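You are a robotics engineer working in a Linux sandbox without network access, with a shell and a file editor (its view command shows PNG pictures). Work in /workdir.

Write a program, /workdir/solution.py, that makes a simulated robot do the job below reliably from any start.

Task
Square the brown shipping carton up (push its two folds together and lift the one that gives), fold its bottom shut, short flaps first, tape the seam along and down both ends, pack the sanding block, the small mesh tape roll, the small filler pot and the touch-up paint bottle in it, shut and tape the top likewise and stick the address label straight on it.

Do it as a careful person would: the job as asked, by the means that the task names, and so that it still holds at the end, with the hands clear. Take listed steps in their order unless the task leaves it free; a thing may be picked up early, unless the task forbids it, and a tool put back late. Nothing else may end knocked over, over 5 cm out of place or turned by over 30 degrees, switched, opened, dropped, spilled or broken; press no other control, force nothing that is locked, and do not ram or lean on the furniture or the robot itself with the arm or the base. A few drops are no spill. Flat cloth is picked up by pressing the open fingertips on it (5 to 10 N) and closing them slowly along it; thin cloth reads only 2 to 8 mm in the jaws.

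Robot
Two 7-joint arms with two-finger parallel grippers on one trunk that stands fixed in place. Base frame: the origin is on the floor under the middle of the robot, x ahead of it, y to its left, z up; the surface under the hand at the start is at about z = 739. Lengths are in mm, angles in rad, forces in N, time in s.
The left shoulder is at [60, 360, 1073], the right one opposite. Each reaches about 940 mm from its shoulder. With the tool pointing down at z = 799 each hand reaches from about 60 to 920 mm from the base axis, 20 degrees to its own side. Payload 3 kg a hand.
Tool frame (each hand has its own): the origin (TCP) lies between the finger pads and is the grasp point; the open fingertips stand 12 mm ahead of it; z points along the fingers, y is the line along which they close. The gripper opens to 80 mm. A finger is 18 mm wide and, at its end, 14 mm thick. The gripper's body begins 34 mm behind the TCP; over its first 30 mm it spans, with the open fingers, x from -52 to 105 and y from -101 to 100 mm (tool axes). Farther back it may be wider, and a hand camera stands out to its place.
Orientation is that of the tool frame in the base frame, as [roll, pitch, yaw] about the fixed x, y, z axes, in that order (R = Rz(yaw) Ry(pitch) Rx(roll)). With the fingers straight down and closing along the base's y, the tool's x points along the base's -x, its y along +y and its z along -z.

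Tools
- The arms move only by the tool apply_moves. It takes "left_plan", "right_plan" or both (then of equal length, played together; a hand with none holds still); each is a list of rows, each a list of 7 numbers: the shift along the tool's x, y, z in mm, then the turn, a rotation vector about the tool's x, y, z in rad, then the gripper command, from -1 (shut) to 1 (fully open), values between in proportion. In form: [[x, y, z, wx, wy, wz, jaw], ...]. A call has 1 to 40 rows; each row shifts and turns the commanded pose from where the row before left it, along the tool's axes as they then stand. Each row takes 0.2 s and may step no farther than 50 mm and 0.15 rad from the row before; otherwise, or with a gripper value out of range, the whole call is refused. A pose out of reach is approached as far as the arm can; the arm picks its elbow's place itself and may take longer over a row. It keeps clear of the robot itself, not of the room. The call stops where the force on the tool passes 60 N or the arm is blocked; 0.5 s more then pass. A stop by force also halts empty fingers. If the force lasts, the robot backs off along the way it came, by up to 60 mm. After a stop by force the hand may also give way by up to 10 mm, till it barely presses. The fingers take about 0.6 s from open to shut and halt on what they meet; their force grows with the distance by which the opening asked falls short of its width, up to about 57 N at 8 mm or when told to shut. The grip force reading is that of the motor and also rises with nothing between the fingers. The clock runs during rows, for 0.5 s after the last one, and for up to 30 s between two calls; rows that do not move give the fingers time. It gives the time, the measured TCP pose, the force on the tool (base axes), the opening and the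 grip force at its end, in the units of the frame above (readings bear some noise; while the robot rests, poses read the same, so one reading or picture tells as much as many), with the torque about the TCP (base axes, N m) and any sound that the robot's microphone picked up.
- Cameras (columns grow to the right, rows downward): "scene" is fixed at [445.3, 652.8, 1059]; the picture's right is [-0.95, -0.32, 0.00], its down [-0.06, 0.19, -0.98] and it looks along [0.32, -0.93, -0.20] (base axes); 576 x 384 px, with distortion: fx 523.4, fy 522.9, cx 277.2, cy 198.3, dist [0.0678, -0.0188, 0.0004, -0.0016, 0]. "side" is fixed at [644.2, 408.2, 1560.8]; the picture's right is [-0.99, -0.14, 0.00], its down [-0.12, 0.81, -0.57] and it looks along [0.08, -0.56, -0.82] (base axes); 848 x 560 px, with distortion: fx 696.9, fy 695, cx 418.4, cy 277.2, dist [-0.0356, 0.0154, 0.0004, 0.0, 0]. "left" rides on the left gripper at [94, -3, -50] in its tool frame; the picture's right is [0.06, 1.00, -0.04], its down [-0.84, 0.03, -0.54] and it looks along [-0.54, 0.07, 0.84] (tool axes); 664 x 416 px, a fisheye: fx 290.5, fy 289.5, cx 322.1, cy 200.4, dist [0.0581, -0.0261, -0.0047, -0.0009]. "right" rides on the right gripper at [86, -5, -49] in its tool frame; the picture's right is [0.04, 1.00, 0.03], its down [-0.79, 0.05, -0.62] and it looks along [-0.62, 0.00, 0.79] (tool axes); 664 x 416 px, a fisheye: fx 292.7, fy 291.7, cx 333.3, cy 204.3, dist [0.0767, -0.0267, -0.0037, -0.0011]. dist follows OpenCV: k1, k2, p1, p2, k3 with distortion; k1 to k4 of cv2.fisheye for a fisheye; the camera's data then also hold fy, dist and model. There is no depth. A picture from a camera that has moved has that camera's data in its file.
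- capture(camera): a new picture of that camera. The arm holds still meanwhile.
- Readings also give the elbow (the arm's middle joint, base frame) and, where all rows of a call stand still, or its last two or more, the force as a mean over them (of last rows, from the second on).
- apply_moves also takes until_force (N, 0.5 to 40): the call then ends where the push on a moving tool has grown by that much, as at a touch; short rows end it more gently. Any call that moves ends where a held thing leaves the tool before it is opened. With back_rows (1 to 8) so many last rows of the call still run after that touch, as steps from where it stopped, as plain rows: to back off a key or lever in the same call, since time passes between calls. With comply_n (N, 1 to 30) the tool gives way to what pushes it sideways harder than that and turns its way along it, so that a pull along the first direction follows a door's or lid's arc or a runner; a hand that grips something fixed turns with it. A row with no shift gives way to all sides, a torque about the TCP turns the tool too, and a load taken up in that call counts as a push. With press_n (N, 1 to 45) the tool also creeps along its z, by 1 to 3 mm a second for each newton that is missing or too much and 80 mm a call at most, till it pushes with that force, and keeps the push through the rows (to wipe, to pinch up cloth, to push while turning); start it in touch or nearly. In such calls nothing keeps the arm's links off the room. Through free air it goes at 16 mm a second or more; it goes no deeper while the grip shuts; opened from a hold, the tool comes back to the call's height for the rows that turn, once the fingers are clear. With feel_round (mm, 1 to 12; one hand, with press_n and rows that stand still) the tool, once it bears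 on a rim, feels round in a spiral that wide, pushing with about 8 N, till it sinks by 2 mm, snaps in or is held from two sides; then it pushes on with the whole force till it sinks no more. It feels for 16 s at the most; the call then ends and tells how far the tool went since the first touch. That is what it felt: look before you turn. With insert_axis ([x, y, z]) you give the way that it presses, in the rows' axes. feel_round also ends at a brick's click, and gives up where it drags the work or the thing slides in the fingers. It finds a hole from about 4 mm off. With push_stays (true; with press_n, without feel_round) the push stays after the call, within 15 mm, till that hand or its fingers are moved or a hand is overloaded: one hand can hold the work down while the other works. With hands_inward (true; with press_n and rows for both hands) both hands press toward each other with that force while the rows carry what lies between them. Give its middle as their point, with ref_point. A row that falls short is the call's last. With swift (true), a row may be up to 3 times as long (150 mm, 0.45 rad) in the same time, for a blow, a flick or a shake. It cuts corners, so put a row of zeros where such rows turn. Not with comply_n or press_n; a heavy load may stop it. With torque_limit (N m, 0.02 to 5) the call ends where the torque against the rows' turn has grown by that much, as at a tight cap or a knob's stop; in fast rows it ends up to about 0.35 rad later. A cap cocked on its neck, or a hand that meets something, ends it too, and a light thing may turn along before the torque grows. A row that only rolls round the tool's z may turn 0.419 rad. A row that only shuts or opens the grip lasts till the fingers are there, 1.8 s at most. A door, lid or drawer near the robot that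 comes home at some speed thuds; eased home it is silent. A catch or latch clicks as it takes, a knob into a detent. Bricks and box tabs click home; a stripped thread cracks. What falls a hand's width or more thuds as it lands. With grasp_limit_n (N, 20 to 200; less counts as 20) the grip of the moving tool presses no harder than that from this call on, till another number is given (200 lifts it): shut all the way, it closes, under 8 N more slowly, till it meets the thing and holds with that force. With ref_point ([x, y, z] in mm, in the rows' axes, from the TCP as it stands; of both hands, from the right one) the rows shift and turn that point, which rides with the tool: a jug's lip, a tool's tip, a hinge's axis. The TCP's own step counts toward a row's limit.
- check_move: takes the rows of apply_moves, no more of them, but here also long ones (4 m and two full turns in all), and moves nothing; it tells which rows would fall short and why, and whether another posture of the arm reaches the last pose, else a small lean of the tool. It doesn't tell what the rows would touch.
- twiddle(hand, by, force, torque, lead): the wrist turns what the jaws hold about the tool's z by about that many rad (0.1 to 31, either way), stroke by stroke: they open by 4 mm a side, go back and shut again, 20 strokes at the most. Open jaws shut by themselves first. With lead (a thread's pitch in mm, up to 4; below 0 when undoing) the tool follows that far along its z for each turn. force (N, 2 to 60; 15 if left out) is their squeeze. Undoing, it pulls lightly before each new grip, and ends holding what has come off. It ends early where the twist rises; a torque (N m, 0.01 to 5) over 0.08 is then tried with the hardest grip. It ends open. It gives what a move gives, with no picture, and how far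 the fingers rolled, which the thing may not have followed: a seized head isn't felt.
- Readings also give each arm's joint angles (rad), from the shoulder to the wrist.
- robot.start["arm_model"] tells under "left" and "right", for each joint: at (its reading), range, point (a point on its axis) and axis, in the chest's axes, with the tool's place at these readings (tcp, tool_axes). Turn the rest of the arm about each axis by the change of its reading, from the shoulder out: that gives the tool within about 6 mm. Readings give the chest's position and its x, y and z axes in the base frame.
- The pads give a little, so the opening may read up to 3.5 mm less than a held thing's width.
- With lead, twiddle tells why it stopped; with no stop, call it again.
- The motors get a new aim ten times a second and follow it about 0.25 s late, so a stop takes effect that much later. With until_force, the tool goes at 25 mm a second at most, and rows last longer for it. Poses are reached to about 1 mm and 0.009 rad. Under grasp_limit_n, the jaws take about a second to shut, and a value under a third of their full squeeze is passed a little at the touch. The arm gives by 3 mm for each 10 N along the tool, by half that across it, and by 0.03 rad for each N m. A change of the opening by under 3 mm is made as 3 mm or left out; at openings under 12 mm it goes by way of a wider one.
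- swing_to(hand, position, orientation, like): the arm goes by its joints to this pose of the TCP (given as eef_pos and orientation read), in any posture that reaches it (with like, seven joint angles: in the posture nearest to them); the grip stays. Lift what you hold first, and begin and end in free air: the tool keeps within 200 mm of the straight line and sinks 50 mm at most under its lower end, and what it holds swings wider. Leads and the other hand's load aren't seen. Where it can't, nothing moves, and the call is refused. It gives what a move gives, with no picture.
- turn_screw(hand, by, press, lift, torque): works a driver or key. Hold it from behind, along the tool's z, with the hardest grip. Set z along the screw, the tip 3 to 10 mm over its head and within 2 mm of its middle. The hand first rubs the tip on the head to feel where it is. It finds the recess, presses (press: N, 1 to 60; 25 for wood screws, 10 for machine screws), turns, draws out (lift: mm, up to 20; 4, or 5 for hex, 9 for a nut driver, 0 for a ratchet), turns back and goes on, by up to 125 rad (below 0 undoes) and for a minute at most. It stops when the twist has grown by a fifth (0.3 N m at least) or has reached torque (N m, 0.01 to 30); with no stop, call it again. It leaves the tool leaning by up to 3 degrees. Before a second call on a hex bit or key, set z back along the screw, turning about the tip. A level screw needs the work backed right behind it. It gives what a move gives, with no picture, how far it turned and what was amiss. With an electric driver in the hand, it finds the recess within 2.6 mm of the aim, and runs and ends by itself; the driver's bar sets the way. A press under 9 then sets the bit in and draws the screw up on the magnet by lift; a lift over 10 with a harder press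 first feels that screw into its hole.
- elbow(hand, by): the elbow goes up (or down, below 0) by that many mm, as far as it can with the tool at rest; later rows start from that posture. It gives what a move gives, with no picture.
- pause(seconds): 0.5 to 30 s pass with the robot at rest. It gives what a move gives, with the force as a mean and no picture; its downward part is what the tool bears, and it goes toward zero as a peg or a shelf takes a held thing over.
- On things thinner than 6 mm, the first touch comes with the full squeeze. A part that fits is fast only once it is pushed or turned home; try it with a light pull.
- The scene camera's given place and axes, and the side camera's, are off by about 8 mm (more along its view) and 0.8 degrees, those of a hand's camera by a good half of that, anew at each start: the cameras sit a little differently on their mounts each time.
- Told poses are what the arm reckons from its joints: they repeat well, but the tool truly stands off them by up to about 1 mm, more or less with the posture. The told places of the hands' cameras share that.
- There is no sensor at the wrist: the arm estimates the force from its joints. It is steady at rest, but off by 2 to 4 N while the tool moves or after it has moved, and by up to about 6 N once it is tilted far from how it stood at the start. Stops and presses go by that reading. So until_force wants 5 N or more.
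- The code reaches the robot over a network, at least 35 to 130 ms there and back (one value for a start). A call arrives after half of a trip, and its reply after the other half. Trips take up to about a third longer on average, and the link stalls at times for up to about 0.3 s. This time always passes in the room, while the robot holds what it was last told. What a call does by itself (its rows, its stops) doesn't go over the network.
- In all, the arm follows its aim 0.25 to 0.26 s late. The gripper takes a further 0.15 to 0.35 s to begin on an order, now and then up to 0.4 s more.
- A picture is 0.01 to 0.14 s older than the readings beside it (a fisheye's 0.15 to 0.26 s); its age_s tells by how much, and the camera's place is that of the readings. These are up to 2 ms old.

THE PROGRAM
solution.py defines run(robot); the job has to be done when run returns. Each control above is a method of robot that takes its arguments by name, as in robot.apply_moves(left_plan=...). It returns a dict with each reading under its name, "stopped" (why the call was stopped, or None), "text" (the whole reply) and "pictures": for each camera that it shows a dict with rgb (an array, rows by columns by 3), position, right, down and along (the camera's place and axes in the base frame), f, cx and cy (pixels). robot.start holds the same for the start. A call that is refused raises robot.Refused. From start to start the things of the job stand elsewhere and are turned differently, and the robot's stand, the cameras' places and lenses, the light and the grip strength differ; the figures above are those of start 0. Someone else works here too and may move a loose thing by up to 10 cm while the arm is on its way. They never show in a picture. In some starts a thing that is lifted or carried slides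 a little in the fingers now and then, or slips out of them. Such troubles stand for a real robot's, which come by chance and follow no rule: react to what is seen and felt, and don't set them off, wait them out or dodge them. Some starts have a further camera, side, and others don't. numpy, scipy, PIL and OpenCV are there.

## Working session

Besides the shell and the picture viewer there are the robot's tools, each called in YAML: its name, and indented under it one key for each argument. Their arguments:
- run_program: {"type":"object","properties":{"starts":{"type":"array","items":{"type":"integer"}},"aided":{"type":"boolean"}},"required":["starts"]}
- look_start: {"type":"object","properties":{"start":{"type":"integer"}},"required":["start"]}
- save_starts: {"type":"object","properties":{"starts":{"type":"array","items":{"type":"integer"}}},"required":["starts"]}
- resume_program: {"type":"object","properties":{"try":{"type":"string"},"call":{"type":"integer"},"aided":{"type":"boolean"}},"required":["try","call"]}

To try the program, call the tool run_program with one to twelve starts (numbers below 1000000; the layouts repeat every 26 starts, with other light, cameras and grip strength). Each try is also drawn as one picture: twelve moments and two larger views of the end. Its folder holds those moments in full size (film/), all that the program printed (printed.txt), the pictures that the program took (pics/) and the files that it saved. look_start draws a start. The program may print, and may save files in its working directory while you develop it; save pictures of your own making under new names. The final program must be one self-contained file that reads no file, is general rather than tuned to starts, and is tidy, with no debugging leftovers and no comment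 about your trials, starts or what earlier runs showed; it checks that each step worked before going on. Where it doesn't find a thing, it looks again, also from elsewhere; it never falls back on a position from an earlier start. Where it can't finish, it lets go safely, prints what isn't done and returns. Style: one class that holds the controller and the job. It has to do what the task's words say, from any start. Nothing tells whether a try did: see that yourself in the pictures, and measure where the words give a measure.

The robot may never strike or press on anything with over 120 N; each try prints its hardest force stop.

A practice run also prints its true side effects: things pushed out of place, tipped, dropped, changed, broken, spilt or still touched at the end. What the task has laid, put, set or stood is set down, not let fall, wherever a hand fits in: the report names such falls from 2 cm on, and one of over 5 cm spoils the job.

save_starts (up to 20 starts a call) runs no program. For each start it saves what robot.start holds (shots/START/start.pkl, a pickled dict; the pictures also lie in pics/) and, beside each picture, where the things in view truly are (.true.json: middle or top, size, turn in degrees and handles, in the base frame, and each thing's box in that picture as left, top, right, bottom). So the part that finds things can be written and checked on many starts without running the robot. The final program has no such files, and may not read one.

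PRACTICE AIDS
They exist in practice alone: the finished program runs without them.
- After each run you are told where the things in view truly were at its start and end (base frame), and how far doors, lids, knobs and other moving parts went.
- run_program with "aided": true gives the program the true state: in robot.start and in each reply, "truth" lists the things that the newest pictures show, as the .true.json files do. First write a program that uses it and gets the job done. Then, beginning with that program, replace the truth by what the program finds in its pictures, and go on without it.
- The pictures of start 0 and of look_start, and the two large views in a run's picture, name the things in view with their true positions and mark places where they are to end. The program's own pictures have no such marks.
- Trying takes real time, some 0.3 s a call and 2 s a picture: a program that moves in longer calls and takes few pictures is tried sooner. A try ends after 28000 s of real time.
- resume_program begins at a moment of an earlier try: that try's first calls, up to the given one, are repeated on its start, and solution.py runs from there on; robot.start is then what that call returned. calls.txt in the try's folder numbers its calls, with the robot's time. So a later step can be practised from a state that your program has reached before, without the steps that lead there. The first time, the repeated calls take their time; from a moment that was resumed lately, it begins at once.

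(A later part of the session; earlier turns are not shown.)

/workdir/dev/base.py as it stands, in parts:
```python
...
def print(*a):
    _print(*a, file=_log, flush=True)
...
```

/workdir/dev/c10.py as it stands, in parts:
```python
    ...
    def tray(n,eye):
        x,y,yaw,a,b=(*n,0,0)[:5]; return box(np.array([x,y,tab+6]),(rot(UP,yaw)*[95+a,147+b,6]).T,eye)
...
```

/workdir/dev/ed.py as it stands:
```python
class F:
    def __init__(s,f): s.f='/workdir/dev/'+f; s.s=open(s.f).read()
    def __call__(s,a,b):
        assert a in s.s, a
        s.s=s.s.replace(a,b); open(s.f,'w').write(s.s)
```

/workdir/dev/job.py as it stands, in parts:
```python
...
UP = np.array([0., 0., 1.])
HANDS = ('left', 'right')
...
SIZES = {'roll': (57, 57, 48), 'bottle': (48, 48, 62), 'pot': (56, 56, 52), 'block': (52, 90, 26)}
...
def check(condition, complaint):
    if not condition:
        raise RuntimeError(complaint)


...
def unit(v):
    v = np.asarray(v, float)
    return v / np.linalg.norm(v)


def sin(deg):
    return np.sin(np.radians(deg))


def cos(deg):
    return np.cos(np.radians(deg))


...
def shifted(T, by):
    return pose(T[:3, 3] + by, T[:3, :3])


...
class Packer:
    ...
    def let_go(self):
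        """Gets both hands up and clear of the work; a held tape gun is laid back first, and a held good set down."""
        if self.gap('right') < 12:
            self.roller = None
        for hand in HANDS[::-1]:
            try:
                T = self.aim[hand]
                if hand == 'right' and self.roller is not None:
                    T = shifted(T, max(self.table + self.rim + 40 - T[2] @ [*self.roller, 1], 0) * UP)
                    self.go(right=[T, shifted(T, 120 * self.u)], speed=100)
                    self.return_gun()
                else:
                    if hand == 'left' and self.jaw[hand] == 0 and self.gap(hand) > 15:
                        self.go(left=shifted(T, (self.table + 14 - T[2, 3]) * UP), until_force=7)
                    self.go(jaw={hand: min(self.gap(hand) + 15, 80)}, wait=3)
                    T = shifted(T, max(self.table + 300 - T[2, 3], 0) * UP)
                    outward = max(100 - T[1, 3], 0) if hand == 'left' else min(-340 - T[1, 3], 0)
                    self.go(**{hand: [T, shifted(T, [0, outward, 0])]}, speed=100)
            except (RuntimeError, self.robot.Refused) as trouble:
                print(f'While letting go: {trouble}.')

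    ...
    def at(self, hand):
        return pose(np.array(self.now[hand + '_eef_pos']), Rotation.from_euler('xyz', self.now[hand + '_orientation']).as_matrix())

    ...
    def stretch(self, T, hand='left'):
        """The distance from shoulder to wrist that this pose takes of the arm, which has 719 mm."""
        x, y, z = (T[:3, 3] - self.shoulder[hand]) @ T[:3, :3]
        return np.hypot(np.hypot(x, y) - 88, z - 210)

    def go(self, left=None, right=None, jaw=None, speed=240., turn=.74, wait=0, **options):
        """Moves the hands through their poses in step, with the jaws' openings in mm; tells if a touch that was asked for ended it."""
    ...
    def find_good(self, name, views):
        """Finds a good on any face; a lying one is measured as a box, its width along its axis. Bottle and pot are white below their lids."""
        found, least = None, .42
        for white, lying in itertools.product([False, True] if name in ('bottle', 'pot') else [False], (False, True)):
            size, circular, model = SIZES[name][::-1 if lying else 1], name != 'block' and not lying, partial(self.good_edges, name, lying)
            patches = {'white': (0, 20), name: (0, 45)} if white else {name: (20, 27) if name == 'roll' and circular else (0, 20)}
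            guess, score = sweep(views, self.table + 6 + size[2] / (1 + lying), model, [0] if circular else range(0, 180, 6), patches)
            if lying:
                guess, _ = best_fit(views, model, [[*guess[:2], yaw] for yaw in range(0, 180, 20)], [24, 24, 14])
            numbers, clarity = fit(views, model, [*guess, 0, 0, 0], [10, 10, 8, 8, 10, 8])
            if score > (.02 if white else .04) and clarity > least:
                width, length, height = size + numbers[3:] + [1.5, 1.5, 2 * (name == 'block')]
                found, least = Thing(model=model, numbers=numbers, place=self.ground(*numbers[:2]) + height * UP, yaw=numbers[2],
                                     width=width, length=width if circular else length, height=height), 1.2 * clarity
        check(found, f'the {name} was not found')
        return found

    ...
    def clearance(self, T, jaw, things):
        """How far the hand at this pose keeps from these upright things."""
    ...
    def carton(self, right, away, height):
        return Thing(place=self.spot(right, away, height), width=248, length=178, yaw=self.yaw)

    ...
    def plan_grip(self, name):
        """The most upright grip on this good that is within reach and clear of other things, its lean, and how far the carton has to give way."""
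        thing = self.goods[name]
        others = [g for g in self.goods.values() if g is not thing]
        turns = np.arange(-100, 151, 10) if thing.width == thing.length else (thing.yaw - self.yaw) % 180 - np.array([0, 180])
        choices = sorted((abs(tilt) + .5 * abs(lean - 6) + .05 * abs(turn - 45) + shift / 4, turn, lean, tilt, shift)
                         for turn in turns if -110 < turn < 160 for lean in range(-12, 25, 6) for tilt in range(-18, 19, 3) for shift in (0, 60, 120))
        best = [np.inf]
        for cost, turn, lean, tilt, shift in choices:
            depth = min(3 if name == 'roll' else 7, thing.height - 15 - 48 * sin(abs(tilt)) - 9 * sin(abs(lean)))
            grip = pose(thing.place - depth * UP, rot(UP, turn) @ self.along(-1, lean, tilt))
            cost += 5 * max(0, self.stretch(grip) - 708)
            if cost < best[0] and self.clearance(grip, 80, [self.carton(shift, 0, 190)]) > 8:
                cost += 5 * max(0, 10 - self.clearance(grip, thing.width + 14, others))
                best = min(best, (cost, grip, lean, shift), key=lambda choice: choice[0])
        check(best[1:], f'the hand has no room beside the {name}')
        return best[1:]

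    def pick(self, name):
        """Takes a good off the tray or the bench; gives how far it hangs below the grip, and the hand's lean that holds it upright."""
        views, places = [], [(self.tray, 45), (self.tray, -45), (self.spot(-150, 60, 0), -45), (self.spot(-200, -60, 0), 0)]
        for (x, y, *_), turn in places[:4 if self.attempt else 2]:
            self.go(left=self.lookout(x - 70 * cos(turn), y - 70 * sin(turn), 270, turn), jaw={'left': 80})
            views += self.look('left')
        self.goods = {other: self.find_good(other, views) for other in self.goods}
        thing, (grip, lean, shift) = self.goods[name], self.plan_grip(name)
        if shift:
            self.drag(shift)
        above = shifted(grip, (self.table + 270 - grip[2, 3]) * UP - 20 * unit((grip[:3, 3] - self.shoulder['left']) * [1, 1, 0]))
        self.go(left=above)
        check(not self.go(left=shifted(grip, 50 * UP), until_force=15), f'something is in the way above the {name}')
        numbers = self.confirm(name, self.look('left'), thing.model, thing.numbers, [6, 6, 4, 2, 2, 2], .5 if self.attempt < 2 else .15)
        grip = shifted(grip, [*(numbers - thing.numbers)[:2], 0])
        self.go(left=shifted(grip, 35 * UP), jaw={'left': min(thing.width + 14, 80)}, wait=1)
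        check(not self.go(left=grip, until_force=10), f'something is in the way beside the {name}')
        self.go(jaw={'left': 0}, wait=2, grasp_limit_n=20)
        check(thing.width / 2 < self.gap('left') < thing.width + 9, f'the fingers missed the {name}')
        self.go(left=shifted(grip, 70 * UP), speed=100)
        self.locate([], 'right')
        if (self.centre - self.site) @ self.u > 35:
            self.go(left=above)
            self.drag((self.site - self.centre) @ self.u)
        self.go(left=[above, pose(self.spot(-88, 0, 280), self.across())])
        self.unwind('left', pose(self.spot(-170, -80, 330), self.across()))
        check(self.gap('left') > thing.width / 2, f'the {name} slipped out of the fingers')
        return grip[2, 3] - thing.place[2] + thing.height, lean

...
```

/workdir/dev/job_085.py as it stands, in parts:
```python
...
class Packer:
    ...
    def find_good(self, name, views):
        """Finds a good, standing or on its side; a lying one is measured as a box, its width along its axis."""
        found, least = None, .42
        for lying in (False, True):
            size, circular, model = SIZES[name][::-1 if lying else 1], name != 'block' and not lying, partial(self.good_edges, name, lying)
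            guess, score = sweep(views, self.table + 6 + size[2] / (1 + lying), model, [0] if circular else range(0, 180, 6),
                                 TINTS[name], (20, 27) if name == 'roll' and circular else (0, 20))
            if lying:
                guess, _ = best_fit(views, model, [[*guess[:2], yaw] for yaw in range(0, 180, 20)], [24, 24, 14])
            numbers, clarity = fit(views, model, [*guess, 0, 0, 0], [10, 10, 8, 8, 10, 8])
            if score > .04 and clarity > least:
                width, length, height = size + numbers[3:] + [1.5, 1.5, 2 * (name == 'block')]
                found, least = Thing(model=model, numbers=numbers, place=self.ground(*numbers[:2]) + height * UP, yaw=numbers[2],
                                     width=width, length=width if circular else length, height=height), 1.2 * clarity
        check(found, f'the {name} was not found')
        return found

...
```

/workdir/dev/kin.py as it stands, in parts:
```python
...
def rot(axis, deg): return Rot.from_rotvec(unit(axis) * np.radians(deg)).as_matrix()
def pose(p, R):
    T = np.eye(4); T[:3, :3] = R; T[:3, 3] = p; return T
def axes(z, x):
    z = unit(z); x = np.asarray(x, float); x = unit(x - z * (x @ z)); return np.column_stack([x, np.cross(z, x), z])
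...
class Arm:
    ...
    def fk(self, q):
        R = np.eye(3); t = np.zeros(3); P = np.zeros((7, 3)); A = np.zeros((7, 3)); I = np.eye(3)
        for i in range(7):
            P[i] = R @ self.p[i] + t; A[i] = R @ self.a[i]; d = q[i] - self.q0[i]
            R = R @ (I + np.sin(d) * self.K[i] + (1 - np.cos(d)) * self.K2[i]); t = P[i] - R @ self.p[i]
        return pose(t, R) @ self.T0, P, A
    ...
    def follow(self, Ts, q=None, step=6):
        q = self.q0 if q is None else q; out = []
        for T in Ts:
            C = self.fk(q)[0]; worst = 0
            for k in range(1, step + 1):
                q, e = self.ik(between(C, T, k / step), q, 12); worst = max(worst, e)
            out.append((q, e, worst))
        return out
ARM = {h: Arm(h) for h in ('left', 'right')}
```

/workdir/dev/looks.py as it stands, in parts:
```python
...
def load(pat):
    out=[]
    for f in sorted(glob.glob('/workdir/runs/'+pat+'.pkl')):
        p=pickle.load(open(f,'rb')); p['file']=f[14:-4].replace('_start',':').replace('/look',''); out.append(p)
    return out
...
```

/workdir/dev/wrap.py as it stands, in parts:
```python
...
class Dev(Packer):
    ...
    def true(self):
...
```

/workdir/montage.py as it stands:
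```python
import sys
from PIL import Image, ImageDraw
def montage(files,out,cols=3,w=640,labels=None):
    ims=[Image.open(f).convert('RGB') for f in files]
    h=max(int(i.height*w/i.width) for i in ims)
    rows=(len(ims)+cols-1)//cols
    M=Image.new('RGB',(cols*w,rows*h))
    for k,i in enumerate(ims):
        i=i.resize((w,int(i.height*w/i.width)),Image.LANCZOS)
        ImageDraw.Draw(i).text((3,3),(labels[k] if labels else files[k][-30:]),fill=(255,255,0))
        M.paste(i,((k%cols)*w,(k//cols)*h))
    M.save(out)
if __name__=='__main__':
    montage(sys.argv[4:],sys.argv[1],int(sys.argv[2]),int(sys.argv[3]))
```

```bash
cd /workdir/dev && cp extra.py extra_drops.py && PYTHONPATH=. python3 - <<'EOF'
from ed import F; rep=F('job.py')
rep("""            size, circular, model = SIZES[name][::-1 if lying else 1]""","""            if white and least > .8:
                break
            size, circular, model = SIZES[name][::-1 if lying else 1]""")
rep("if score > (.02 if white else .04) and clarity > least:","if score > .04 and clarity > least:")
rep("if cost < best[0] and self.clearance(grip, 80, [self.carton(shift, 0, 190)]) > 8:","if cost < best[0] and self.stretch(grip) < 730 and self.clearance(grip, 80, [self.carton(shift, 0, 190)]) > 8:")
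rep("f'the hand has no room beside the {name}'","f\"the hand can't get at the {name}\"")
rep("""                    self.go(right=[T, shifted(T, 120 * self.u)], speed=100)
""","""                    with suppress(RuntimeError):
                        self.go(right=[T, shifted(T, 120 * self.u)], speed=100)
""")
rep("""        self.go(left=shifted(grip, 35 * UP), jaw={'left': min(thing.width + 14, 80)}, wait=1)
""","""        if name == 'block' and thing.height > thing.width:
            self.topple(grip)
            check(False, 'the block stood on its edge')
        self.go(left=shifted(grip, 35 * UP), jaw={'left': min(thing.width + 14, 80)}, wait=1)
""")
rep("""    def pick(self, name):
""","""    def topple(self, grip):
        \"\"\"Lays the block flat that stands on its edge between the open fingers, by pushing its top toward the tray's middle.\"\"\"
        way = unit(grip[:3, 1] * [1, 1, 0] * ((self.tray[:2] - grip[:2, 3]) @ grip[:2, 1]))
        self.go(left=[shifted(grip, by * way + up * UP) for by, up in ((15, 12), (27, 12), (40, 17), (70, 20))], until_force=15)

    def pick(self, name):
""")
EOF
cat > extra.py <<'EOF'
    def pack(self):
        self.aim = {h: self.at(h) for h in HANDS}
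        self.packed = {n: self.goods.pop(n) for n in ('roll', 'bottle', 'pot')}
        super().pack()
EOF
cd .. && grep -A8 "^588 STOP" runs/090_start20807/log.txt | cut -c1-100; ./mk.py 90:20807 pack label
```

```text
588 STOP pick:1019 L 1,-2,2 R 0,0,-1 | c=1,-1,52 y0 th88 block -236,-81,24 t90    [heard: thud]
LET GO test drop
590 let_go:296 L 1,-2,1 R -1,0,-1 | c=1,-1,52 y0 th88   
592 let_go:299 L 2,-1,2 R -1,0,-1 | c=1,-1,52 y0 th88   
594 let_go:296 L 2,-2,2 R -1,0,-1 | c=1,-1,52 y0 th88   
596 let_go:299 L 1,-2,1 R -1,0,-2 | c=1,-1,52 y0 th88   
598 ready:605 L 1,-1,1 R 0,-1,-1 | c=1,-1,52 y0 th88   
  joints ready [ 0.8 -0.  -0.4  2.3 -0.   0.9  0.4]
  see carton stow ('left', 'right') c=0,-1,52 y0 th88 q0.64
resume 090_start20807 call 247
```

resume_program:
  try: "090_start20807"
  call: 596
  aided: true

```text
start 20807: the program ran to its end; ended at 1141 s after 356 calls; force stops 0; side effects: none; picture: runs/091_start20807/film.png
truly, at the start (base frame, mm): brown shipping carton middle [716.0, -37.0, 740.0], turned -80.0 degrees; sanding block middle [647.0, 234.0, 759.0], turned 127.0 degrees; brown shipping carton inside top [672.0, -44.0, 827.0], turned -80.0 degrees; small mesh tape roll middle [752.0, 323.0, 768.0], turned -20.0 degrees; small filler pot middle [765.0, 240.0, 773.0], turned 167.0 degrees; touch-up paint bottle middle [612.0, 323.0, 774.0], turned 98.0 degrees; address label middle [955.0, -223.0, 814.0], turned -77.0 degrees; brown shipping carton back bottom flap middle [652.0, -220.0, 750.0], turned to 0.0 degrees (shut 90.0, open 0.0); brown shipping carton right bottom flap middle [662.0, -254.0, 743.0], turned to -0.0 degrees (shut 90.0, open 0.0); brown shipping carton front bottom flap middle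 [623.0, -53.0, 740.0], turned to 0.0 degrees (shut 90.0, open 0.0); brown shipping carton left bottom flap middle [621.0, -17.0, 747.0], turned to 0.0 degrees (shut 90.0, open 0.0); brown shipping carton back wall middle [745.0, -204.0, 750.0], turned to 178.0 degrees (shut 90.0, open 0.0); brown shipping carton left wall middle [710.0, -2.0, 747.0], turned to 2.0 degrees (shut 90.0, open 0.0); touch-up goods board middle [690.0, 279.0, 745.0], turned -84.0 degrees; brown shipping carton back top flap middle [837.0, -188.0, 750.0], turned to 0.0 degrees (shut 90.0, open 0.0); red tape gun middle [797.0, -442.0, 768.0], turned 61.0 degrees
truly, at the end (base frame, mm): brown shipping carton middle [659.0, -32.0, 791.0], turned -7.0 degrees; sanding block middle [653.0, -84.0, 812.0], turned 173.0 degrees; brown shipping carton inside top [648.0, -118.0, 747.0], turned -7.0 degrees; small mesh tape roll middle [589.0, -140.0, 768.0], turned 6.0 degrees; small filler pot middle [654.0, -89.0, 770.0], turned 32.0 degrees; touch-up paint bottle middle [672.0, -153.0, 768.0], turned 80.0 degrees; address label middle [642.0, -167.0, 844.0], turned -100.0 degrees; brown shipping carton back top flap middle [649.0, -162.0, 842.0], turned to 90.2 degrees (shut 90.0, open 0.0); brown shipping carton left top flap middle [573.0, -107.0, 838.0], turned to 89.9 degrees (shut 90.0, open 0.0); brown shipping carton front top flap middle [654.0, -75.0, 842.0], turned to 90.2 degrees (shut 90.0, open 0.0); brown shipping carton back wall middle [643.0, -205.0, 791.0], turned to 92.3 degrees (shut 90.0, open 0.0); brown shipping carton left wall middle [530.0, -103.0, 791.0], turned to 87.7 degrees (shut 90.0, open 0.0); brown shipping carton left bottom flap middle [573.0, -107.0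, 744.0], turned to 89.7 degrees (shut 90.0, open 0.0); brown shipping carton back bottom flap middle [649.0, -162.0, 740.0], turned to 90.0 degrees (shut 90.0, open 0.0); brown shipping carton front bottom flap middle [654.0, -75.0, 740.0], turned to 90.0 degrees (shut 90.0, open 0.0); touch-up goods board middle [690.0, 279.0, 745.0], turned -84.0 degrees
truly, parts that move: brown shipping carton back bottom flap turns from 90 (shut) to 0 (open) degrees: 0 at the start, -0.1 to 90.3 on the way, 90 at the end; brown shipping carton right bottom flap turns from 90 (shut) to 0 (open) degrees: -0 at the start, -0 to 91.5 on the way, 89.7 at the end; brown shipping carton front bottom flap turns from 90 (shut) to 0 (open) degrees: 0 at the start, -4 to 90.3 on the way, 90 at the end; brown shipping carton left bottom flap turns from 90 (shut) to 0 (open) degrees: 0 at the start, 0 to 97 on the way, 89.7 at the end; brown shipping carton back wall turns from 90 (shut) to 0 (open) degrees: 178 at the start, 89.7 to 178 on the way, 92.3 at the end; brown shipping carton left wall turns from 90 (shut) to 0 (open) degrees: 2 at the start, 2 to 90.3 on the way, 87.7 at the end; brown shipping carton back top flap turns from 90 (shut) to 0 (open) degrees: 0 at the start, 0 to 90.3 on the way, 90.2 at the end; brown shipping carton left top flap turns from 90 (shut) to 0 (open) degrees: 0 at the start, 0 to 90.8 on the way, 89.9 at the end
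Trying again: the block stood on its edge.
Trying again: the block is not where it was.
Trying again: stopped in row 5 (right hand): the arm was blocked; the commanded pose is now the measured one.
The label sits 7 mm from the middle of the flap, turned by 2.9 degrees.
```

```bash
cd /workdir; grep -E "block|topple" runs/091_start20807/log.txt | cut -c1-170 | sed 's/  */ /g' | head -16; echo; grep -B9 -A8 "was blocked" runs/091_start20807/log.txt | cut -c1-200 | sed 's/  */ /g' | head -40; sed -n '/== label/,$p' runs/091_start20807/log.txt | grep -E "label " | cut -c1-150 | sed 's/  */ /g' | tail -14
```

```text
249 ready:608 L 0,-1,1 R 0,0,-1 | c=0,2,52 y0 th88 pot -29,2,31 t0 bottle 31,28,29 t93 roll 30,-57,30 t0 block -237,-76,24 t90 
 ODD good block [ 0.3 -0.8] lying q0.14/1.36 s0.21/0.18
 see confirm block [ 1.5 0.6 -0.2] q0.89 
268 topple:1001 L 1,-3,2 R 1,-1,0 | c=0,-1,52 y0 th88 block -268,-91,21 t161 
LET GO the block stood on its edge
 see good block [ 0.6 -0.5] q0.09/0.62 s0.39/0.20
 ODD confirm block [ 5.3 0. -0.7] q0.47 
LET GO the block is not where it was
 see good block [ 0.5 -2. ] q0.05/0.43 s0.34/0.18
 see confirm block [ 1.6 -0.9 -0.3] q0.50 
346 pick:1025 L -2,-3,1 R -1,0,0 | c=0,-1,52 y0 th88 block -267,-92,92 t162 gripl 48/16 
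350 pick:1030 L 2,-2,4 R 0,-2,-1 | c=1,-2,52 y0 th88 block -87,-2,279 t161 gripl 48/16 
352 stow:1049 L -1,-3,2 R 0,-1,-1 | c=1,-2,52 y0 th88 block -33,-2,103 t161 
354 stow:1050 L 0,-1,2 R 0,-1,-1 | c=1,-2,52 y0 th88 block -32,-2,80 t162 11 (left hand): the force on the tool changed by as much as 
356 stow:1051 L 0,-1,2 R 0,-1,0 | c=1,-2,52 y0 th88 block -32,-5,73 t180 
522 STOP take_label:1099 L 1,-3,3 R -2,-2,-2 | c=0,0,52 y0 th88 5 (right hand): the arm was blocked; the commanded pose is n [the right forearm leant on something, up t

504 bear:399 L 0,-1,3 R 4,-6,13 | c=0,-1,52 y0 th88 
506 slide:665 L -1,-1,3 R 0,-1,-2 | c=-1,-1,52 y0 th88 
508 slide:666 L 1,-1,1 R -1,-1,-2 | c=-1,-1,52 y0 th88 
510 ready:608 L 1,-2,2 R 0,-1,-1 | c=9,4,52 y0 th88 
512 unwind:377 L 1,-2,2 R 0,-1,-1 | c=9,4,52 y0 th88 
513 swing L 3,-4,1 R 0,-2,-1 | c=9,4,52 y0 th88 
 see carton take_label ('left', 'right') c=0,0,52 y0 th88 q0.88
518 take_label:1097 L 0,-2,2 R -2,-2,-2 | c=0,0,52 y0 th88 
 see confirm label [-1.2 0.2 0.5] q0.98 
522 STOP take_label:1099 L 1,-3,3 R -2,-2,-2 | c=0,0,52 y0 th88 5 (right hand): the arm was blocked; the commanded pose is n [the right forearm leant on something, up to 17 N]
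LET GO stopped in row 5 (right hand): the arm was blocked; the commanded pose is now the measured one
524 let_go:297 L 1,-3,3 R -2,-2,-2 | c=0,0,52 y0 th88 
526 let_go:300 L -1,-2,1 R -2,-2,-2 | c=0,0,52 y0 th88 
528 let_go:297 L -1,-2,1 R -1,-1,-2 | c=0,0,52 y0 th88 
530 let_go:300 L 1,-3,2 R -1,-2,-2 | c=0,0,52 y0 th88 
532 ready:608 L -1,-2,2 R 0,-1,-2 | c=0,0,52 y0 th88 
 see carton labelled ('left', 'right') c=0,0,52 y0 th88 q0.88
537 take_label:1081 L 0,-1,1 R 0,-2,-2 | c=0,0,52 y0 th88 
541 take_label:1081 L 1,-3,2 R -1,-2,-2 | c=0,0,52 y0 th88 
 see confirm label [-1.2 0.2 0.5] q0.98 
 see find label [-2.6 -0.6 -0.3] q1.39 s0.31
 see confirm label [-1. 0.3 0.2] q1.24 
 see carton take_label ('left', 'right') c=0,-1,52 y0 th88 q0.91
 see confirm label [-1.5 0.3 1.2] q0.95 
572 take_label:1099 L 2,-4,2 R -2,-2,-3 | c=-5,2,52 y3 th88 pot -35,0,31 t0 bottle 25,29,29 t93 roll 27,-55,29 t0 block -39,-2,73 t180 label 44,321,83
574 take_label:1100 L 2,-3,2 R -2,-2,-3 | c=-5,2,52 y3 th88 label 42,325,89 t1 y23 
576 take_label:1102 L 1,-3,2 R -3,-2,-3 | c=-5,2,52 y3 th88 label 60,285,193 t55 y23 
578 lay_label:1111 L 1,-1,2 R 0,-2,-3 | c=-5,2,52 y3 th88 label 43,24,201 t57 y0 
580 lay_label:1112 L 0,-1,2 R -1,-1,-2 | c=-5,2,52 y3 th88 label 43,23,160 t59 y0 
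582 lay_label:1113 L -1,-4,2 R 0,-1,0 | c=-5,2,52 y3 th88 label 44,9,123 t10 y0 
586 lay_label:1116 L -1,-6,14 R -1,0,-1 | c=-5,2,52 y3 th88 label 44,5,121 t18 y0 
588 lay_label:1117 L 0,-6,14 R -2,-1,-4 | c=-5,2,52 y3 th88 label 44,2,105 t1 y0 
 see confirm label [-0.2 0.4 -0.2] q1.25 
```

```bash
cd /workdir && sed -n '/== label/,/^522/p' runs/091_start20807/log.txt | cut -c1-250 | sed 's/  */ /g'; grep -l "leant" runs/0[6-9]*/log.txt; grep -h "leant" runs/0[6-9]*/log.txt | sed 's/|.*\[the/[the/' | head -20; grep -c "" runs/091_start20807/calls.txt; grep -n -i "block" runs/091_start20807/calls.txt | head; tail -3 runs/091_start20807/calls.txt; cat dev/body.py | head -60
```

```text
== label t=1019
476 ready:608 L 1,-2,0 R 0,0,-2 | c=-1,-1,52 y0 th88 
478 unwind:377 L 1,-2,0 R 0,0,-2 | c=-1,-1,52 y0 th88 
479 swing L 0,-3,2 R 0,0,-2 | c=-1,-1,52 y0 th88 
 see carton labelled ('left', 'right') c=0,-1,52 y0 th88 q0.91
484 take_label:1081 L -1,-3,2 R -2,-2,-2 | c=0,-1,52 y0 th88 
488 take_label:1081 L 0,0,3 R -1,-1,-2 | c=0,-1,52 y0 th88 
 see find label [-2.2 -0.8 1.1] q1.38 s0.36
492 take_label:1084 L 2,-1,2 R -1,-2,0 | c=0,-1,52 y0 th88 
 see confirm label [-1.1 -0.3 0.6] q1.13 
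496 slide:661 L 0,-1,3 R -1,-2,-1 | c=0,-1,52 y0 th88 
498 slide:662 L 0,-1,3 R 0,-1,-2 | c=0,-1,52 y0 th88 
500 slide:663 L 0,-1,3 R 2,-2,5 | c=0,-1,52 y0 th88 
502 bear:399 L 0,-1,4 R 3,-4,10 | c=0,-1,52 y0 th88 
504 bear:399 L 0,-1,3 R 4,-6,13 | c=0,-1,52 y0 th88 
506 slide:665 L -1,-1,3 R 0,-1,-2 | c=-1,-1,52 y0 th88 
508 slide:666 L 1,-1,1 R -1,-1,-2 | c=-1,-1,52 y0 th88 
510 ready:608 L 1,-2,2 R 0,-1,-1 | c=9,4,52 y0 th88 
512 unwind:377 L 1,-2,2 R 0,-1,-1 | c=9,4,52 y0 th88 
513 swing L 3,-4,1 R 0,-2,-1 | c=9,4,52 y0 th88 
 see carton take_label ('left', 'right') c=0,0,52 y0 th88 q0.88
518 take_label:1097 L 0,-2,2 R -2,-2,-2 | c=0,0,52 y0 th88 
 see confirm label [-1.2 0.2 0.5] q0.98 
522 STOP take_label:1099 L 1,-3,3 R -2,-2,-2 | c=0,0,52 y0 th88 5 (right hand): the arm was blocked; the commanded pose is n [the right forearm leant on something, up to 17 N]
runs/091_start20807/log.txt
522 STOP take_label:1099 L 1,-3,3 R -2,-2,-2 [the right forearm leant on something, up to 17 N]
572 take_label:1099 L 2,-4,2 R -2,-2,-3 [the right forearm leant on something, up to 16 N]
952
950 1139.4 s apply_moves
951 1140.5 s pause
952 1140.5 s capture
import numpy as np
from kin import *
def seg(a,b,n=8): return a+(b-a)*np.linspace(0,1,n)[:,None]
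NAMES=['upper','elbow','fore','wrist','l6','l7','palm','cam','fing']
def parts(h,q,gap=80):
    T,P,A=ARM[h].fk(np.array(q)); R=T[:3,:3]; t=T[:3,3]; f=lambda *x:t+R@np.array(x,float)
    return [seg(P[0],P[2]),seg(P[3]-50*A[3],P[3]+50*A[3],4),seg(P[4]+384*A[4]*np.sign(A[4]@(P[3]-P[4])),P[4],14),seg(P[4]-20*A[5],P[4]+80*A[5],4),seg(P[4],f(0,0,-207),4),seg(f(0,0,-235),f(0,0,-115),6),
      seg(f(0,-72,-62),f(0,72,-62),8),seg(f(90,0,-55),f(40,0,-110),5),np.r_[seg(f(0,gap/2+7,3),f(0,gap/2+15,-30),3),seg(f(0,-gap/2-7,3),f(0,-gap/2-15,-30),3)]]
def dists(ql,qr,jaw={'left':80,'right':80}):
    L,R=parts('left',ql,jaw['left']),parts('right',qr,jaw['right'])
    return np.array([[np.linalg.norm(a[:,None]-b[None],axis=2).min() for b in R] for a in L])
```

```bash
cd /workdir && cat > solution.py <<'EOF'
def run(robot):
    s = robot.start
    print(s['right_joint angles'], s['right_elbow'], s['right_eef_pos'], s['right_orientation'], s['left_joint angles'])
    robot.capture(camera='scene'); robot.capture(camera='left')
EOF
sed -n 868,873p runs/091_start20807/calls.txt; cat dev/kin.py
```

```text
868 1056.1 s pause
869 1056.1 s capture
870 1056.3 s check_move
871 1057.7 s apply_moves
872 1057.8 s check_move
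873 1059.3 s apply_moves
import numpy as np, pickle
from scipy.spatial.transform import Rotation as Rot
np.set_printoptions(precision=2, suppress=True, linewidth=200)
UP = np.array([0., 0., 1.])
def unit(v):
    v = np.asarray(v, float); return v / np.linalg.norm(v)
def rot(axis, deg): return Rot.from_rotvec(unit(axis) * np.radians(deg)).as_matrix()
def pose(p, R):
    T = np.eye(4); T[:3, :3] = R; T[:3, 3] = p; return T
def axes(z, x):
    z = unit(z); x = np.asarray(x, float); x = unit(x - z * (x @ z)); return np.column_stack([x, np.cross(z, x), z])
def between(A, B, s):
    w = Rot.from_matrix(A[:3, :3].T @ B[:3, :3]).as_rotvec()
    return pose(A[:3, 3] * (1 - s) + B[:3, 3] * s, A[:3, :3] @ Rot.from_rotvec(w * s).as_matrix())
S = pickle.load(open('/workdir/shots/0/start.pkl', 'rb'))
class Arm:
    def __init__(self, h):
        m = S['arm_model'][h]; c = np.array([0, 0, 1073.])
        self.q0 = np.array(m['at']); self.lim = np.array(m['range']); self.p = np.array(m['point']) + c
        self.a = np.array([unit(a) for a in m['axis']])
        self.T0 = pose(np.array(m['tcp']) + c, Rot.from_matrix(np.array(m['tool_axes']).T).as_matrix())
        self.K = [np.array([[0, -a[2], a[1]], [a[2], 0, -a[0]], [-a[1], a[0], 0]]) for a in self.a]
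        self.K2 = [k @ k for k in self.K]
    def fk(self, q):
        R = np.eye(3); t = np.zeros(3); P = np.zeros((7, 3)); A = np.zeros((7, 3)); I = np.eye(3)
        for i in range(7):
            P[i] = R @ self.p[i] + t; A[i] = R @ self.a[i]; d = q[i] - self.q0[i]
            R = R @ (I + np.sin(d) * self.K[i] + (1 - np.cos(d)) * self.K2[i]); t = P[i] - R @ self.p[i]
        return pose(t, R) @ self.T0, P, A
    def ik(self, T, q, n=30, null=.05):
        q = np.array(q, float); mid = self.lim.mean(1); half = (self.lim[:, 1] - self.lim[:, 0]) / 2
        for it in range(n):
            C, P, A = self.fk(q)
            e = np.r_[(T[:3, 3] - C[:3, 3]) / 300, Rot.from_matrix(T[:3, :3] @ C[:3, :3].T).as_rotvec()]
            J = np.r_[np.cross(A, C[:3, 3] - P).T / 300, A.T]
            Ji = J.T @ np.linalg.inv(J @ J.T + 2e-3 * np.eye(6))
            g = -((q - mid) / half) ** 7 * 3; g[2] -= .15 * q[2]
            dq = Ji @ e + (np.eye(7) - Ji @ J) @ g * null * (it < n - 5)
            q = np.clip(q + dq * min(1, .3 / (abs(dq).max() + 1e-9)), self.lim[:, 0], self.lim[:, 1]); q[3] = max(q[3], .5)
        C, P, A = self.fk(q)
        return q, np.linalg.norm(T[:3, 3] - C[:3, 3]) + 300 * Rot.from_matrix(T[:3, :3] @ C[:3, :3].T).magnitude()
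    def follow(self, Ts, q=None, step=6):
        q = self.q0 if q is None else q; out = []
        for T in Ts:
            C = self.fk(q)[0]; worst = 0
            for k in range(1, step + 1):
                q, e = self.ik(between(C, T, k / step), q, 12); worst = max(worst, e)
            out.append((q, e, worst))
        return out
ARM = {h: Arm(h) for h in ('left', 'right')}
```

resume_program:
  try: "091_start20807"
  call: 871

```text
start 20807: the program ran to its end; ended at 1058 s after 2 calls; force stops 0; side effects: owner carton back is still touched; picture: runs/092_start20807/film.png
truly, at the start (base frame, mm): brown shipping carton middle [716.0, -37.0, 740.0], turned -80.0 degrees; sanding block middle [647.0, 234.0, 759.0], turned 127.0 degrees; brown shipping carton inside top [672.0, -44.0, 827.0], turned -80.0 degrees; small mesh tape roll middle [752.0, 323.0, 768.0], turned -20.0 degrees; small filler pot middle [765.0, 240.0, 773.0], turned 167.0 degrees; touch-up paint bottle middle [612.0, 323.0, 774.0], turned 98.0 degrees; address label middle [955.0, -223.0, 814.0], turned -77.0 degrees; brown shipping carton back bottom flap middle [652.0, -220.0, 750.0], turned to 0.0 degrees (shut 90.0, open 0.0); brown shipping carton right bottom flap middle [662.0, -254.0, 743.0], turned to -0.0 degrees (shut 90.0, open 0.0); brown shipping carton front bottom flap middle [623.0, -53.0, 740.0], turned to 0.0 degrees (shut 90.0, open 0.0); brown shipping carton left bottom flap middle [621.0, -17.0, 747.0], turned to 0.0 degrees (shut 90.0, open 0.0); brown shipping carton back wall middle [745.0, -204.0, 750.0], turned to 178.0 degrees (shut 90.0, open 0.0); brown shipping carton left wall middle [710.0, -2.0, 747.0], turned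 to 2.0 degrees (shut 90.0, open 0.0); touch-up goods board middle [690.0, 279.0, 745.0], turned -84.0 degrees; brown shipping carton back top flap middle [837.0, -188.0, 750.0], turned to 0.0 degrees (shut 90.0, open 0.0); red tape gun middle [797.0, -442.0, 768.0], turned 61.0 degrees
truly, at the end (base frame, mm): brown shipping carton middle [660.0, -37.0, 791.0], turned -10.0 degrees; sanding block middle [650.0, -90.0, 812.0], turned 170.0 degrees; small mesh tape roll middle [585.0, -142.0, 768.0], turned 3.0 degrees; address label middle [955.0, -223.0, 814.0], turned -77.0 degrees; label feeder middle [980.0, -217.0, 776.0], turned -77.0 degrees; brown shipping carton right wall middle [767.0, -145.0, 791.0], turned to 87.7 degrees (shut 90.0, open 0.0); brown shipping carton right top flap middle [725.0, -139.0, 838.0], turned to 90.0 degrees (shut 90.0, open 0.0); red tape gun middle [796.0, -442.0, 768.0], turned 60.0 degrees; brown shipping carton back top flap middle [643.0, -167.0, 842.0], turned to 90.2 degrees (shut 90.0, open 0.0); brown shipping carton back wall middle [635.0, -209.0, 791.0], turned to 92.3 degrees (shut 90.0, open 0.0); brown shipping carton front top flap middle [652.0, -80.0, 842.0], turned to 90.3 degrees (shut 90.0, open 0.0); brown shipping carton front bottom flap middle [652.0, -80.0, 740.0], turned to 90.0 degrees (shut 90.0, open 0.0); brown shipping carton left top flap middle [570.0, -108.0, 838.0], turned to 90.0 degrees (shut 90.0, open 0.0); touch-up goods board middle [690.0, 279.0, 745.0], turned -84.0 degrees; brown shipping carton left wall middle [528.0, -102.0, 791.0], turned to 87.7 degrees (shut 90.0, open 0.0); breaker board middle [923.0, -448.0, 537.0], turned -85.0 degrees
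truly, parts that move: brown shipping carton back bottom flap turns from 90 (shut) to 0 (open) degrees: 0 at the start, 0 to 90.2 on the way, 90 at the end; brown shipping carton right bottom flap turns from 90 (shut) to 0 (open) degrees: -0 at the start, -0 to 89.9 on the way, 89.7 at the end; brown shipping carton front bottom flap turns from 90 (shut) to 0 (open) degrees: 0 at the start, 0 to 90.2 on the way, 90 at the end; brown shipping carton left bottom flap turns from 90 (shut) to 0 (open) degrees: 0 at the start, 0 to 89.9 on the way, 89.7 at the end; brown shipping carton back wall turns from 90 (shut) to 0 (open) degrees: 178 at the start, 92.3 to 178 on the way, 92.3 at the end; brown shipping carton left wall turns from 90 (shut) to 0 (open) degrees: 2 at the start, 2 to 87.7 on the way, 87.7 at the end; brown shipping carton back top flap turns from 90 (shut) to 0 (open) degrees: 0 at the start, 0 to 90.3 on the way, 90.2 at the end; brown shipping carton front top flap turns from 90 (shut) to 0 (open) degrees: 0.4 at the start, -0.4 to 90.3 on the way, 90.3 at the end
[-0.033, 1.124, 0.173, 1.297, -0.49, -0.052, -1.33] [379.9, -356.0, 1136.0] [891.8, -238.0, 821.6] [-2.351, -0.003, -1.333] [-0.003, -0.052, 0.41, 2.288, 0.028, 0.902, 0.394]
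```

```bash
cd /workdir; ls runs/092_start20807/pics; python3 montage.py /tmp/m.png 2 640 runs/092_start20807/pics/*scene.png runs/092_start20807/pics/*left.png; cd dev; python3 - <<'EOF'
from kin import *
q=np.array([-0.033, 1.124, 0.173, 1.297, -0.49, -0.052, -1.33])
T,P,A=ARM['right'].fk(q)
print('tcp',T[:3,3])
c=np.array([647.5,-123,739.]); v=np.array([np.cos(np.radians(-10)),np.sin(np.radians(-10)),0]); u=np.cross(v,UP); F=np.array([u,v,UP])
for i in range(3,7): print(i,F@(P[i]-c),F@A[i], 'tool',T[:3,:3].T@(P[i]-T[:3,3]), T[:3,:3].T@A[i])
print(ARM['right'].lim)
EOF
```

```text
929_scene.json
929_scene.png
930_left.json
930_left.png
tcp [ 891.87 -238.27  821.79]
3 [ 276.22 -222.56  397.19] [-0.96 -0.21  0.16] tool [  -4.21  146.01 -594.23] [-0.97 -0.25  0.02]
4 [172.81  78.97 167.81] [-0.26  0.62 -0.74] tool [  20.88   85.45 -207.02] [0.01 0.05 1.  ]
5 [172.81  78.97 167.81] [-0.82 -0.54 -0.17] tool [  20.88   85.45 -207.02] [-0.97  0.24 -0.  ]
6 [ 99.28 195.46 153.16] [-0.28  0.65 -0.7 ] tool [  -0.02    0.   -100.  ] [0. 0. 1.]
[[-2.86  2.86]
 [-1.73  1.73]
 [-2.86  2.86]
 [ 0.1   3.04]
 [-2.86  2.86]
 [-0.58  3.12]
 [-3.65  2.08]]
```

View /tmp/m.png

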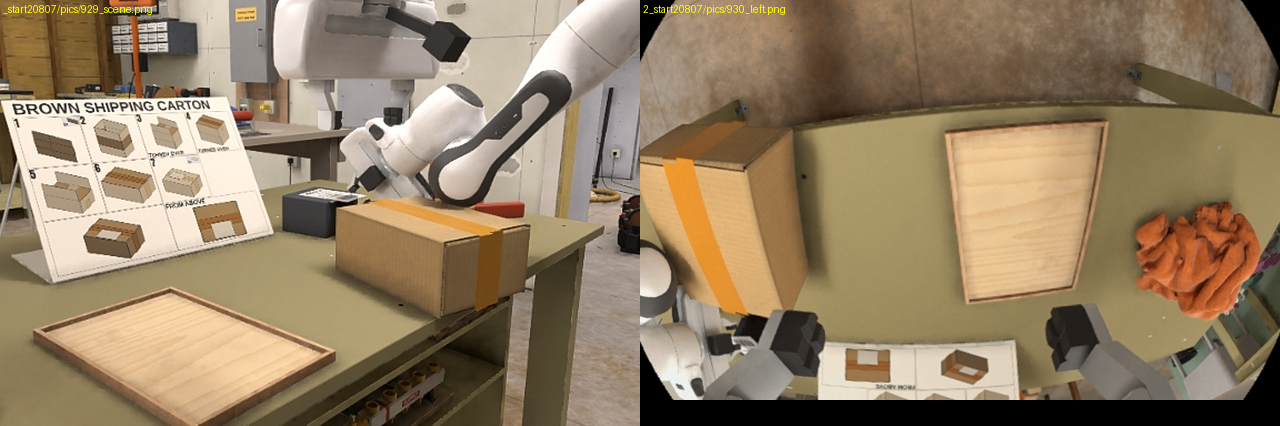

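```bash
cd /workdir/dev; cat > k2.py <<'EOF'
from kin import *
import glob
from scipy.optimize import least_squares
L={}
for f in glob.glob('/workdir/runs/*/after_take_folds.pkl'):
    try: s=pickle.load(open(f,'rb'))
    except Exception: continue
    t=s.get('T',{}).get('address label')
    if t: L[int(f.split('start')[1].split('/')[0])%26]=(*t['centre'][:2],t['yaw']+90)
for f in glob.glob('/workdir/shots/*/pics/*.true.json'):
    import json
    d=json.load(open(f)); d=d if isinstance(d,list) else d.get('things',[])
    for t in d:
        if t['name']=='address label': L.setdefault(int(f.split('/')[3])%26,(*t['centre'][:2],t['yaw']+90))
arm=ARM['right']
def low(q):
    T,P,A=arm.fk(q); a=A[5]*np.sign(A[5][1])
    return min((P[5]+s*a)[2]-50*np.hypot(*a[:2]) for s in (-45,110))-739
for k in sorted(L):
    x,y,yaw=L[k]; way=rot(UP,yaw)[:,0]; m=np.array([x,y,739+75.]); s='%2d %4d %4d %3d:'%(k,x,y,yaw)
    for p in (45,49,52):
        R=axes(way*np.cos(np.radians(p))-UP*np.sin(np.radians(p)),np.cross(way,UP))
        tk=lambda b,u: pose(m-(32+b)*way+u*UP-12*R[:,2],R)
        s+='  |'
        for q3 in (-.3,0,.3):
            q=arm.q0.copy(); q[2]=q3; q[0]-=q3
            o=arm.follow([pose([520,-330,1012],axes(-UP,[-1,0,0])),tk(40,170),tk(24,25),tk(24,-3)],q,4)
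            s+=' %3d'%low(o[-1][0])+'!'*int(o[-1][1]>3)
        s+=' q4 %.1f q5 %.1f'%tuple(o[-1][0][3:5])
    print(s)
EOF
OMP_NUM_THREADS=1 python3 k2.py
```

```text
 0  844 -407 -11:  |  87  92 190 q4 1.6 q5 -2.2  | 101 108 190 q4 1.6 q5 -1.8  | 114 115 129 q4 1.7 q5 -1.2
 1  820 -469 -12:  |  84  84 187 q4 1.7 q5 -2.3  | 103 101 106 q4 1.9 q5 -0.8  | 120 113 116 q4 1.9 q5 -0.9
 2  892 -353 -17:  | 117 175 175 q4 1.5 q5 -1.6  | 111 122 127 q4 1.5 q5 -1.4  | 116 122 128 q4 1.5 q5 -1.2
 3  893 -265 -19:  | 123 128 174 q4 1.5 q5 -1.5  | 121 127 130 q4 1.5 q5 -1.3  | 124 129 133 q4 1.5 q5 -1.2
 4  914 -329   0:  |  86  85 100 q4 1.4 q5 -1.3  | 108 101 102 q4 1.5 q5 -1.0  | 125 116 113 q4 1.5 q5 -0.8
 5  890 -291   1:  |  84  90 176 q4 1.4 q5 -1.9  | 103 101 109 q4 1.5 q5 -1.2  | 119 113 114 q4 1.6 q5 -1.0
 6  888 -326 -18:  | 125 176 177 q4 1.5 q5 -1.6  | 117 126 130 q4 1.5 q5 -1.4  | 119 126 131 q4 1.5 q5 -1.2
 7  955 -223  13:  | 104  93  87 q4 1.2 q5 -0.9  | 128 116 108 q4 1.2 q5 -0.7  | 139 132 124 q4 1.2 q5 -0.6
 8  884 -266   4:  |  84  87 177 q4 1.4 q5 -1.9  | 105 101 107 q4 1.6 q5 -1.1  | 121 114 113 q4 1.6 q5 -0.9
 9  868 -306 -17:  | 182 184 182 q4 1.6 q5 -1.7  | 125 134 137 q4 1.6 q5 -1.5  | 124 132 136 q4 1.6 q5 -1.3
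10  937 -215   0:  |  86  93  98 q4 1.3 q5 -1.3  | 101 102 104 q4 1.3 q5 -1.1  | 114 113 114 q4 1.3 q5 -0.9
11  867 -389 -14:  | 100 193 186 q4 1.5 q5 -1.9  | 105 122 134 q4 1.6 q5 -1.5  | 113 119 128 q4 1.6 q5 -1.2
12  929 -190  -2:  |  92 100 104 q4 1.3 q5 -1.3  | 101 105 108 q4 1.3 q5 -1.1  | 113 114 116 q4 1.3 q5 -1.0
13  934 -241   1:  |  84  90  97 q4 1.3 q5 -1.3  | 102 101 103 q4 1.3 q5 -1.0  | 117 113 113 q4 1.3 q5 -0.9
14  891 -381  -7:  |  84  93 178 q4 1.4 q5 -1.8  | 102 101 111 q4 1.5 q5 -1.2  | 118 113 115 q4 1.6 q5 -1.0
15  948 -317   5:  |  98  88  84 q4 1.3 q5 -0.9  | 122 111 104 q4 1.3 q5 -0.7  | 138 127 119 q4 1.3 q5 -0.6
16  893 -174   9:  |  84  93 157 q4 1.4 q5 -1.5  | 103 101 105 q4 1.5 q5 -1.1  | 118 113 113 q4 1.5 q5 -1.0
17  947 -207  14:  | 103  91  86 q4 1.3 q5 -0.9  | 127 115 107 q4 1.3 q5 -0.7  | 139 131 123 q4 1.3 q5 -0.6
18  911 -314 -11:  | 100 117 120 q4 1.4 q5 -1.5  | 104 111 117 q4 1.4 q5 -1.3  | 113 116 120 q4 1.5 q5 -1.1
22  919 -196  -4:  |  98 107 111 q4 1.3 q5 -1.4  | 103 109 113 q4 1.3 q5 -1.2  | 113 115 118 q4 1.3 q5 -1.1
24  904  -85   8:  |  89  97 101 q4 1.3 q5 -1.4  | 101 103 106 q4 1.3 q5 -1.1  | 113 113 114 q4 1.3 q5 -1.0
```

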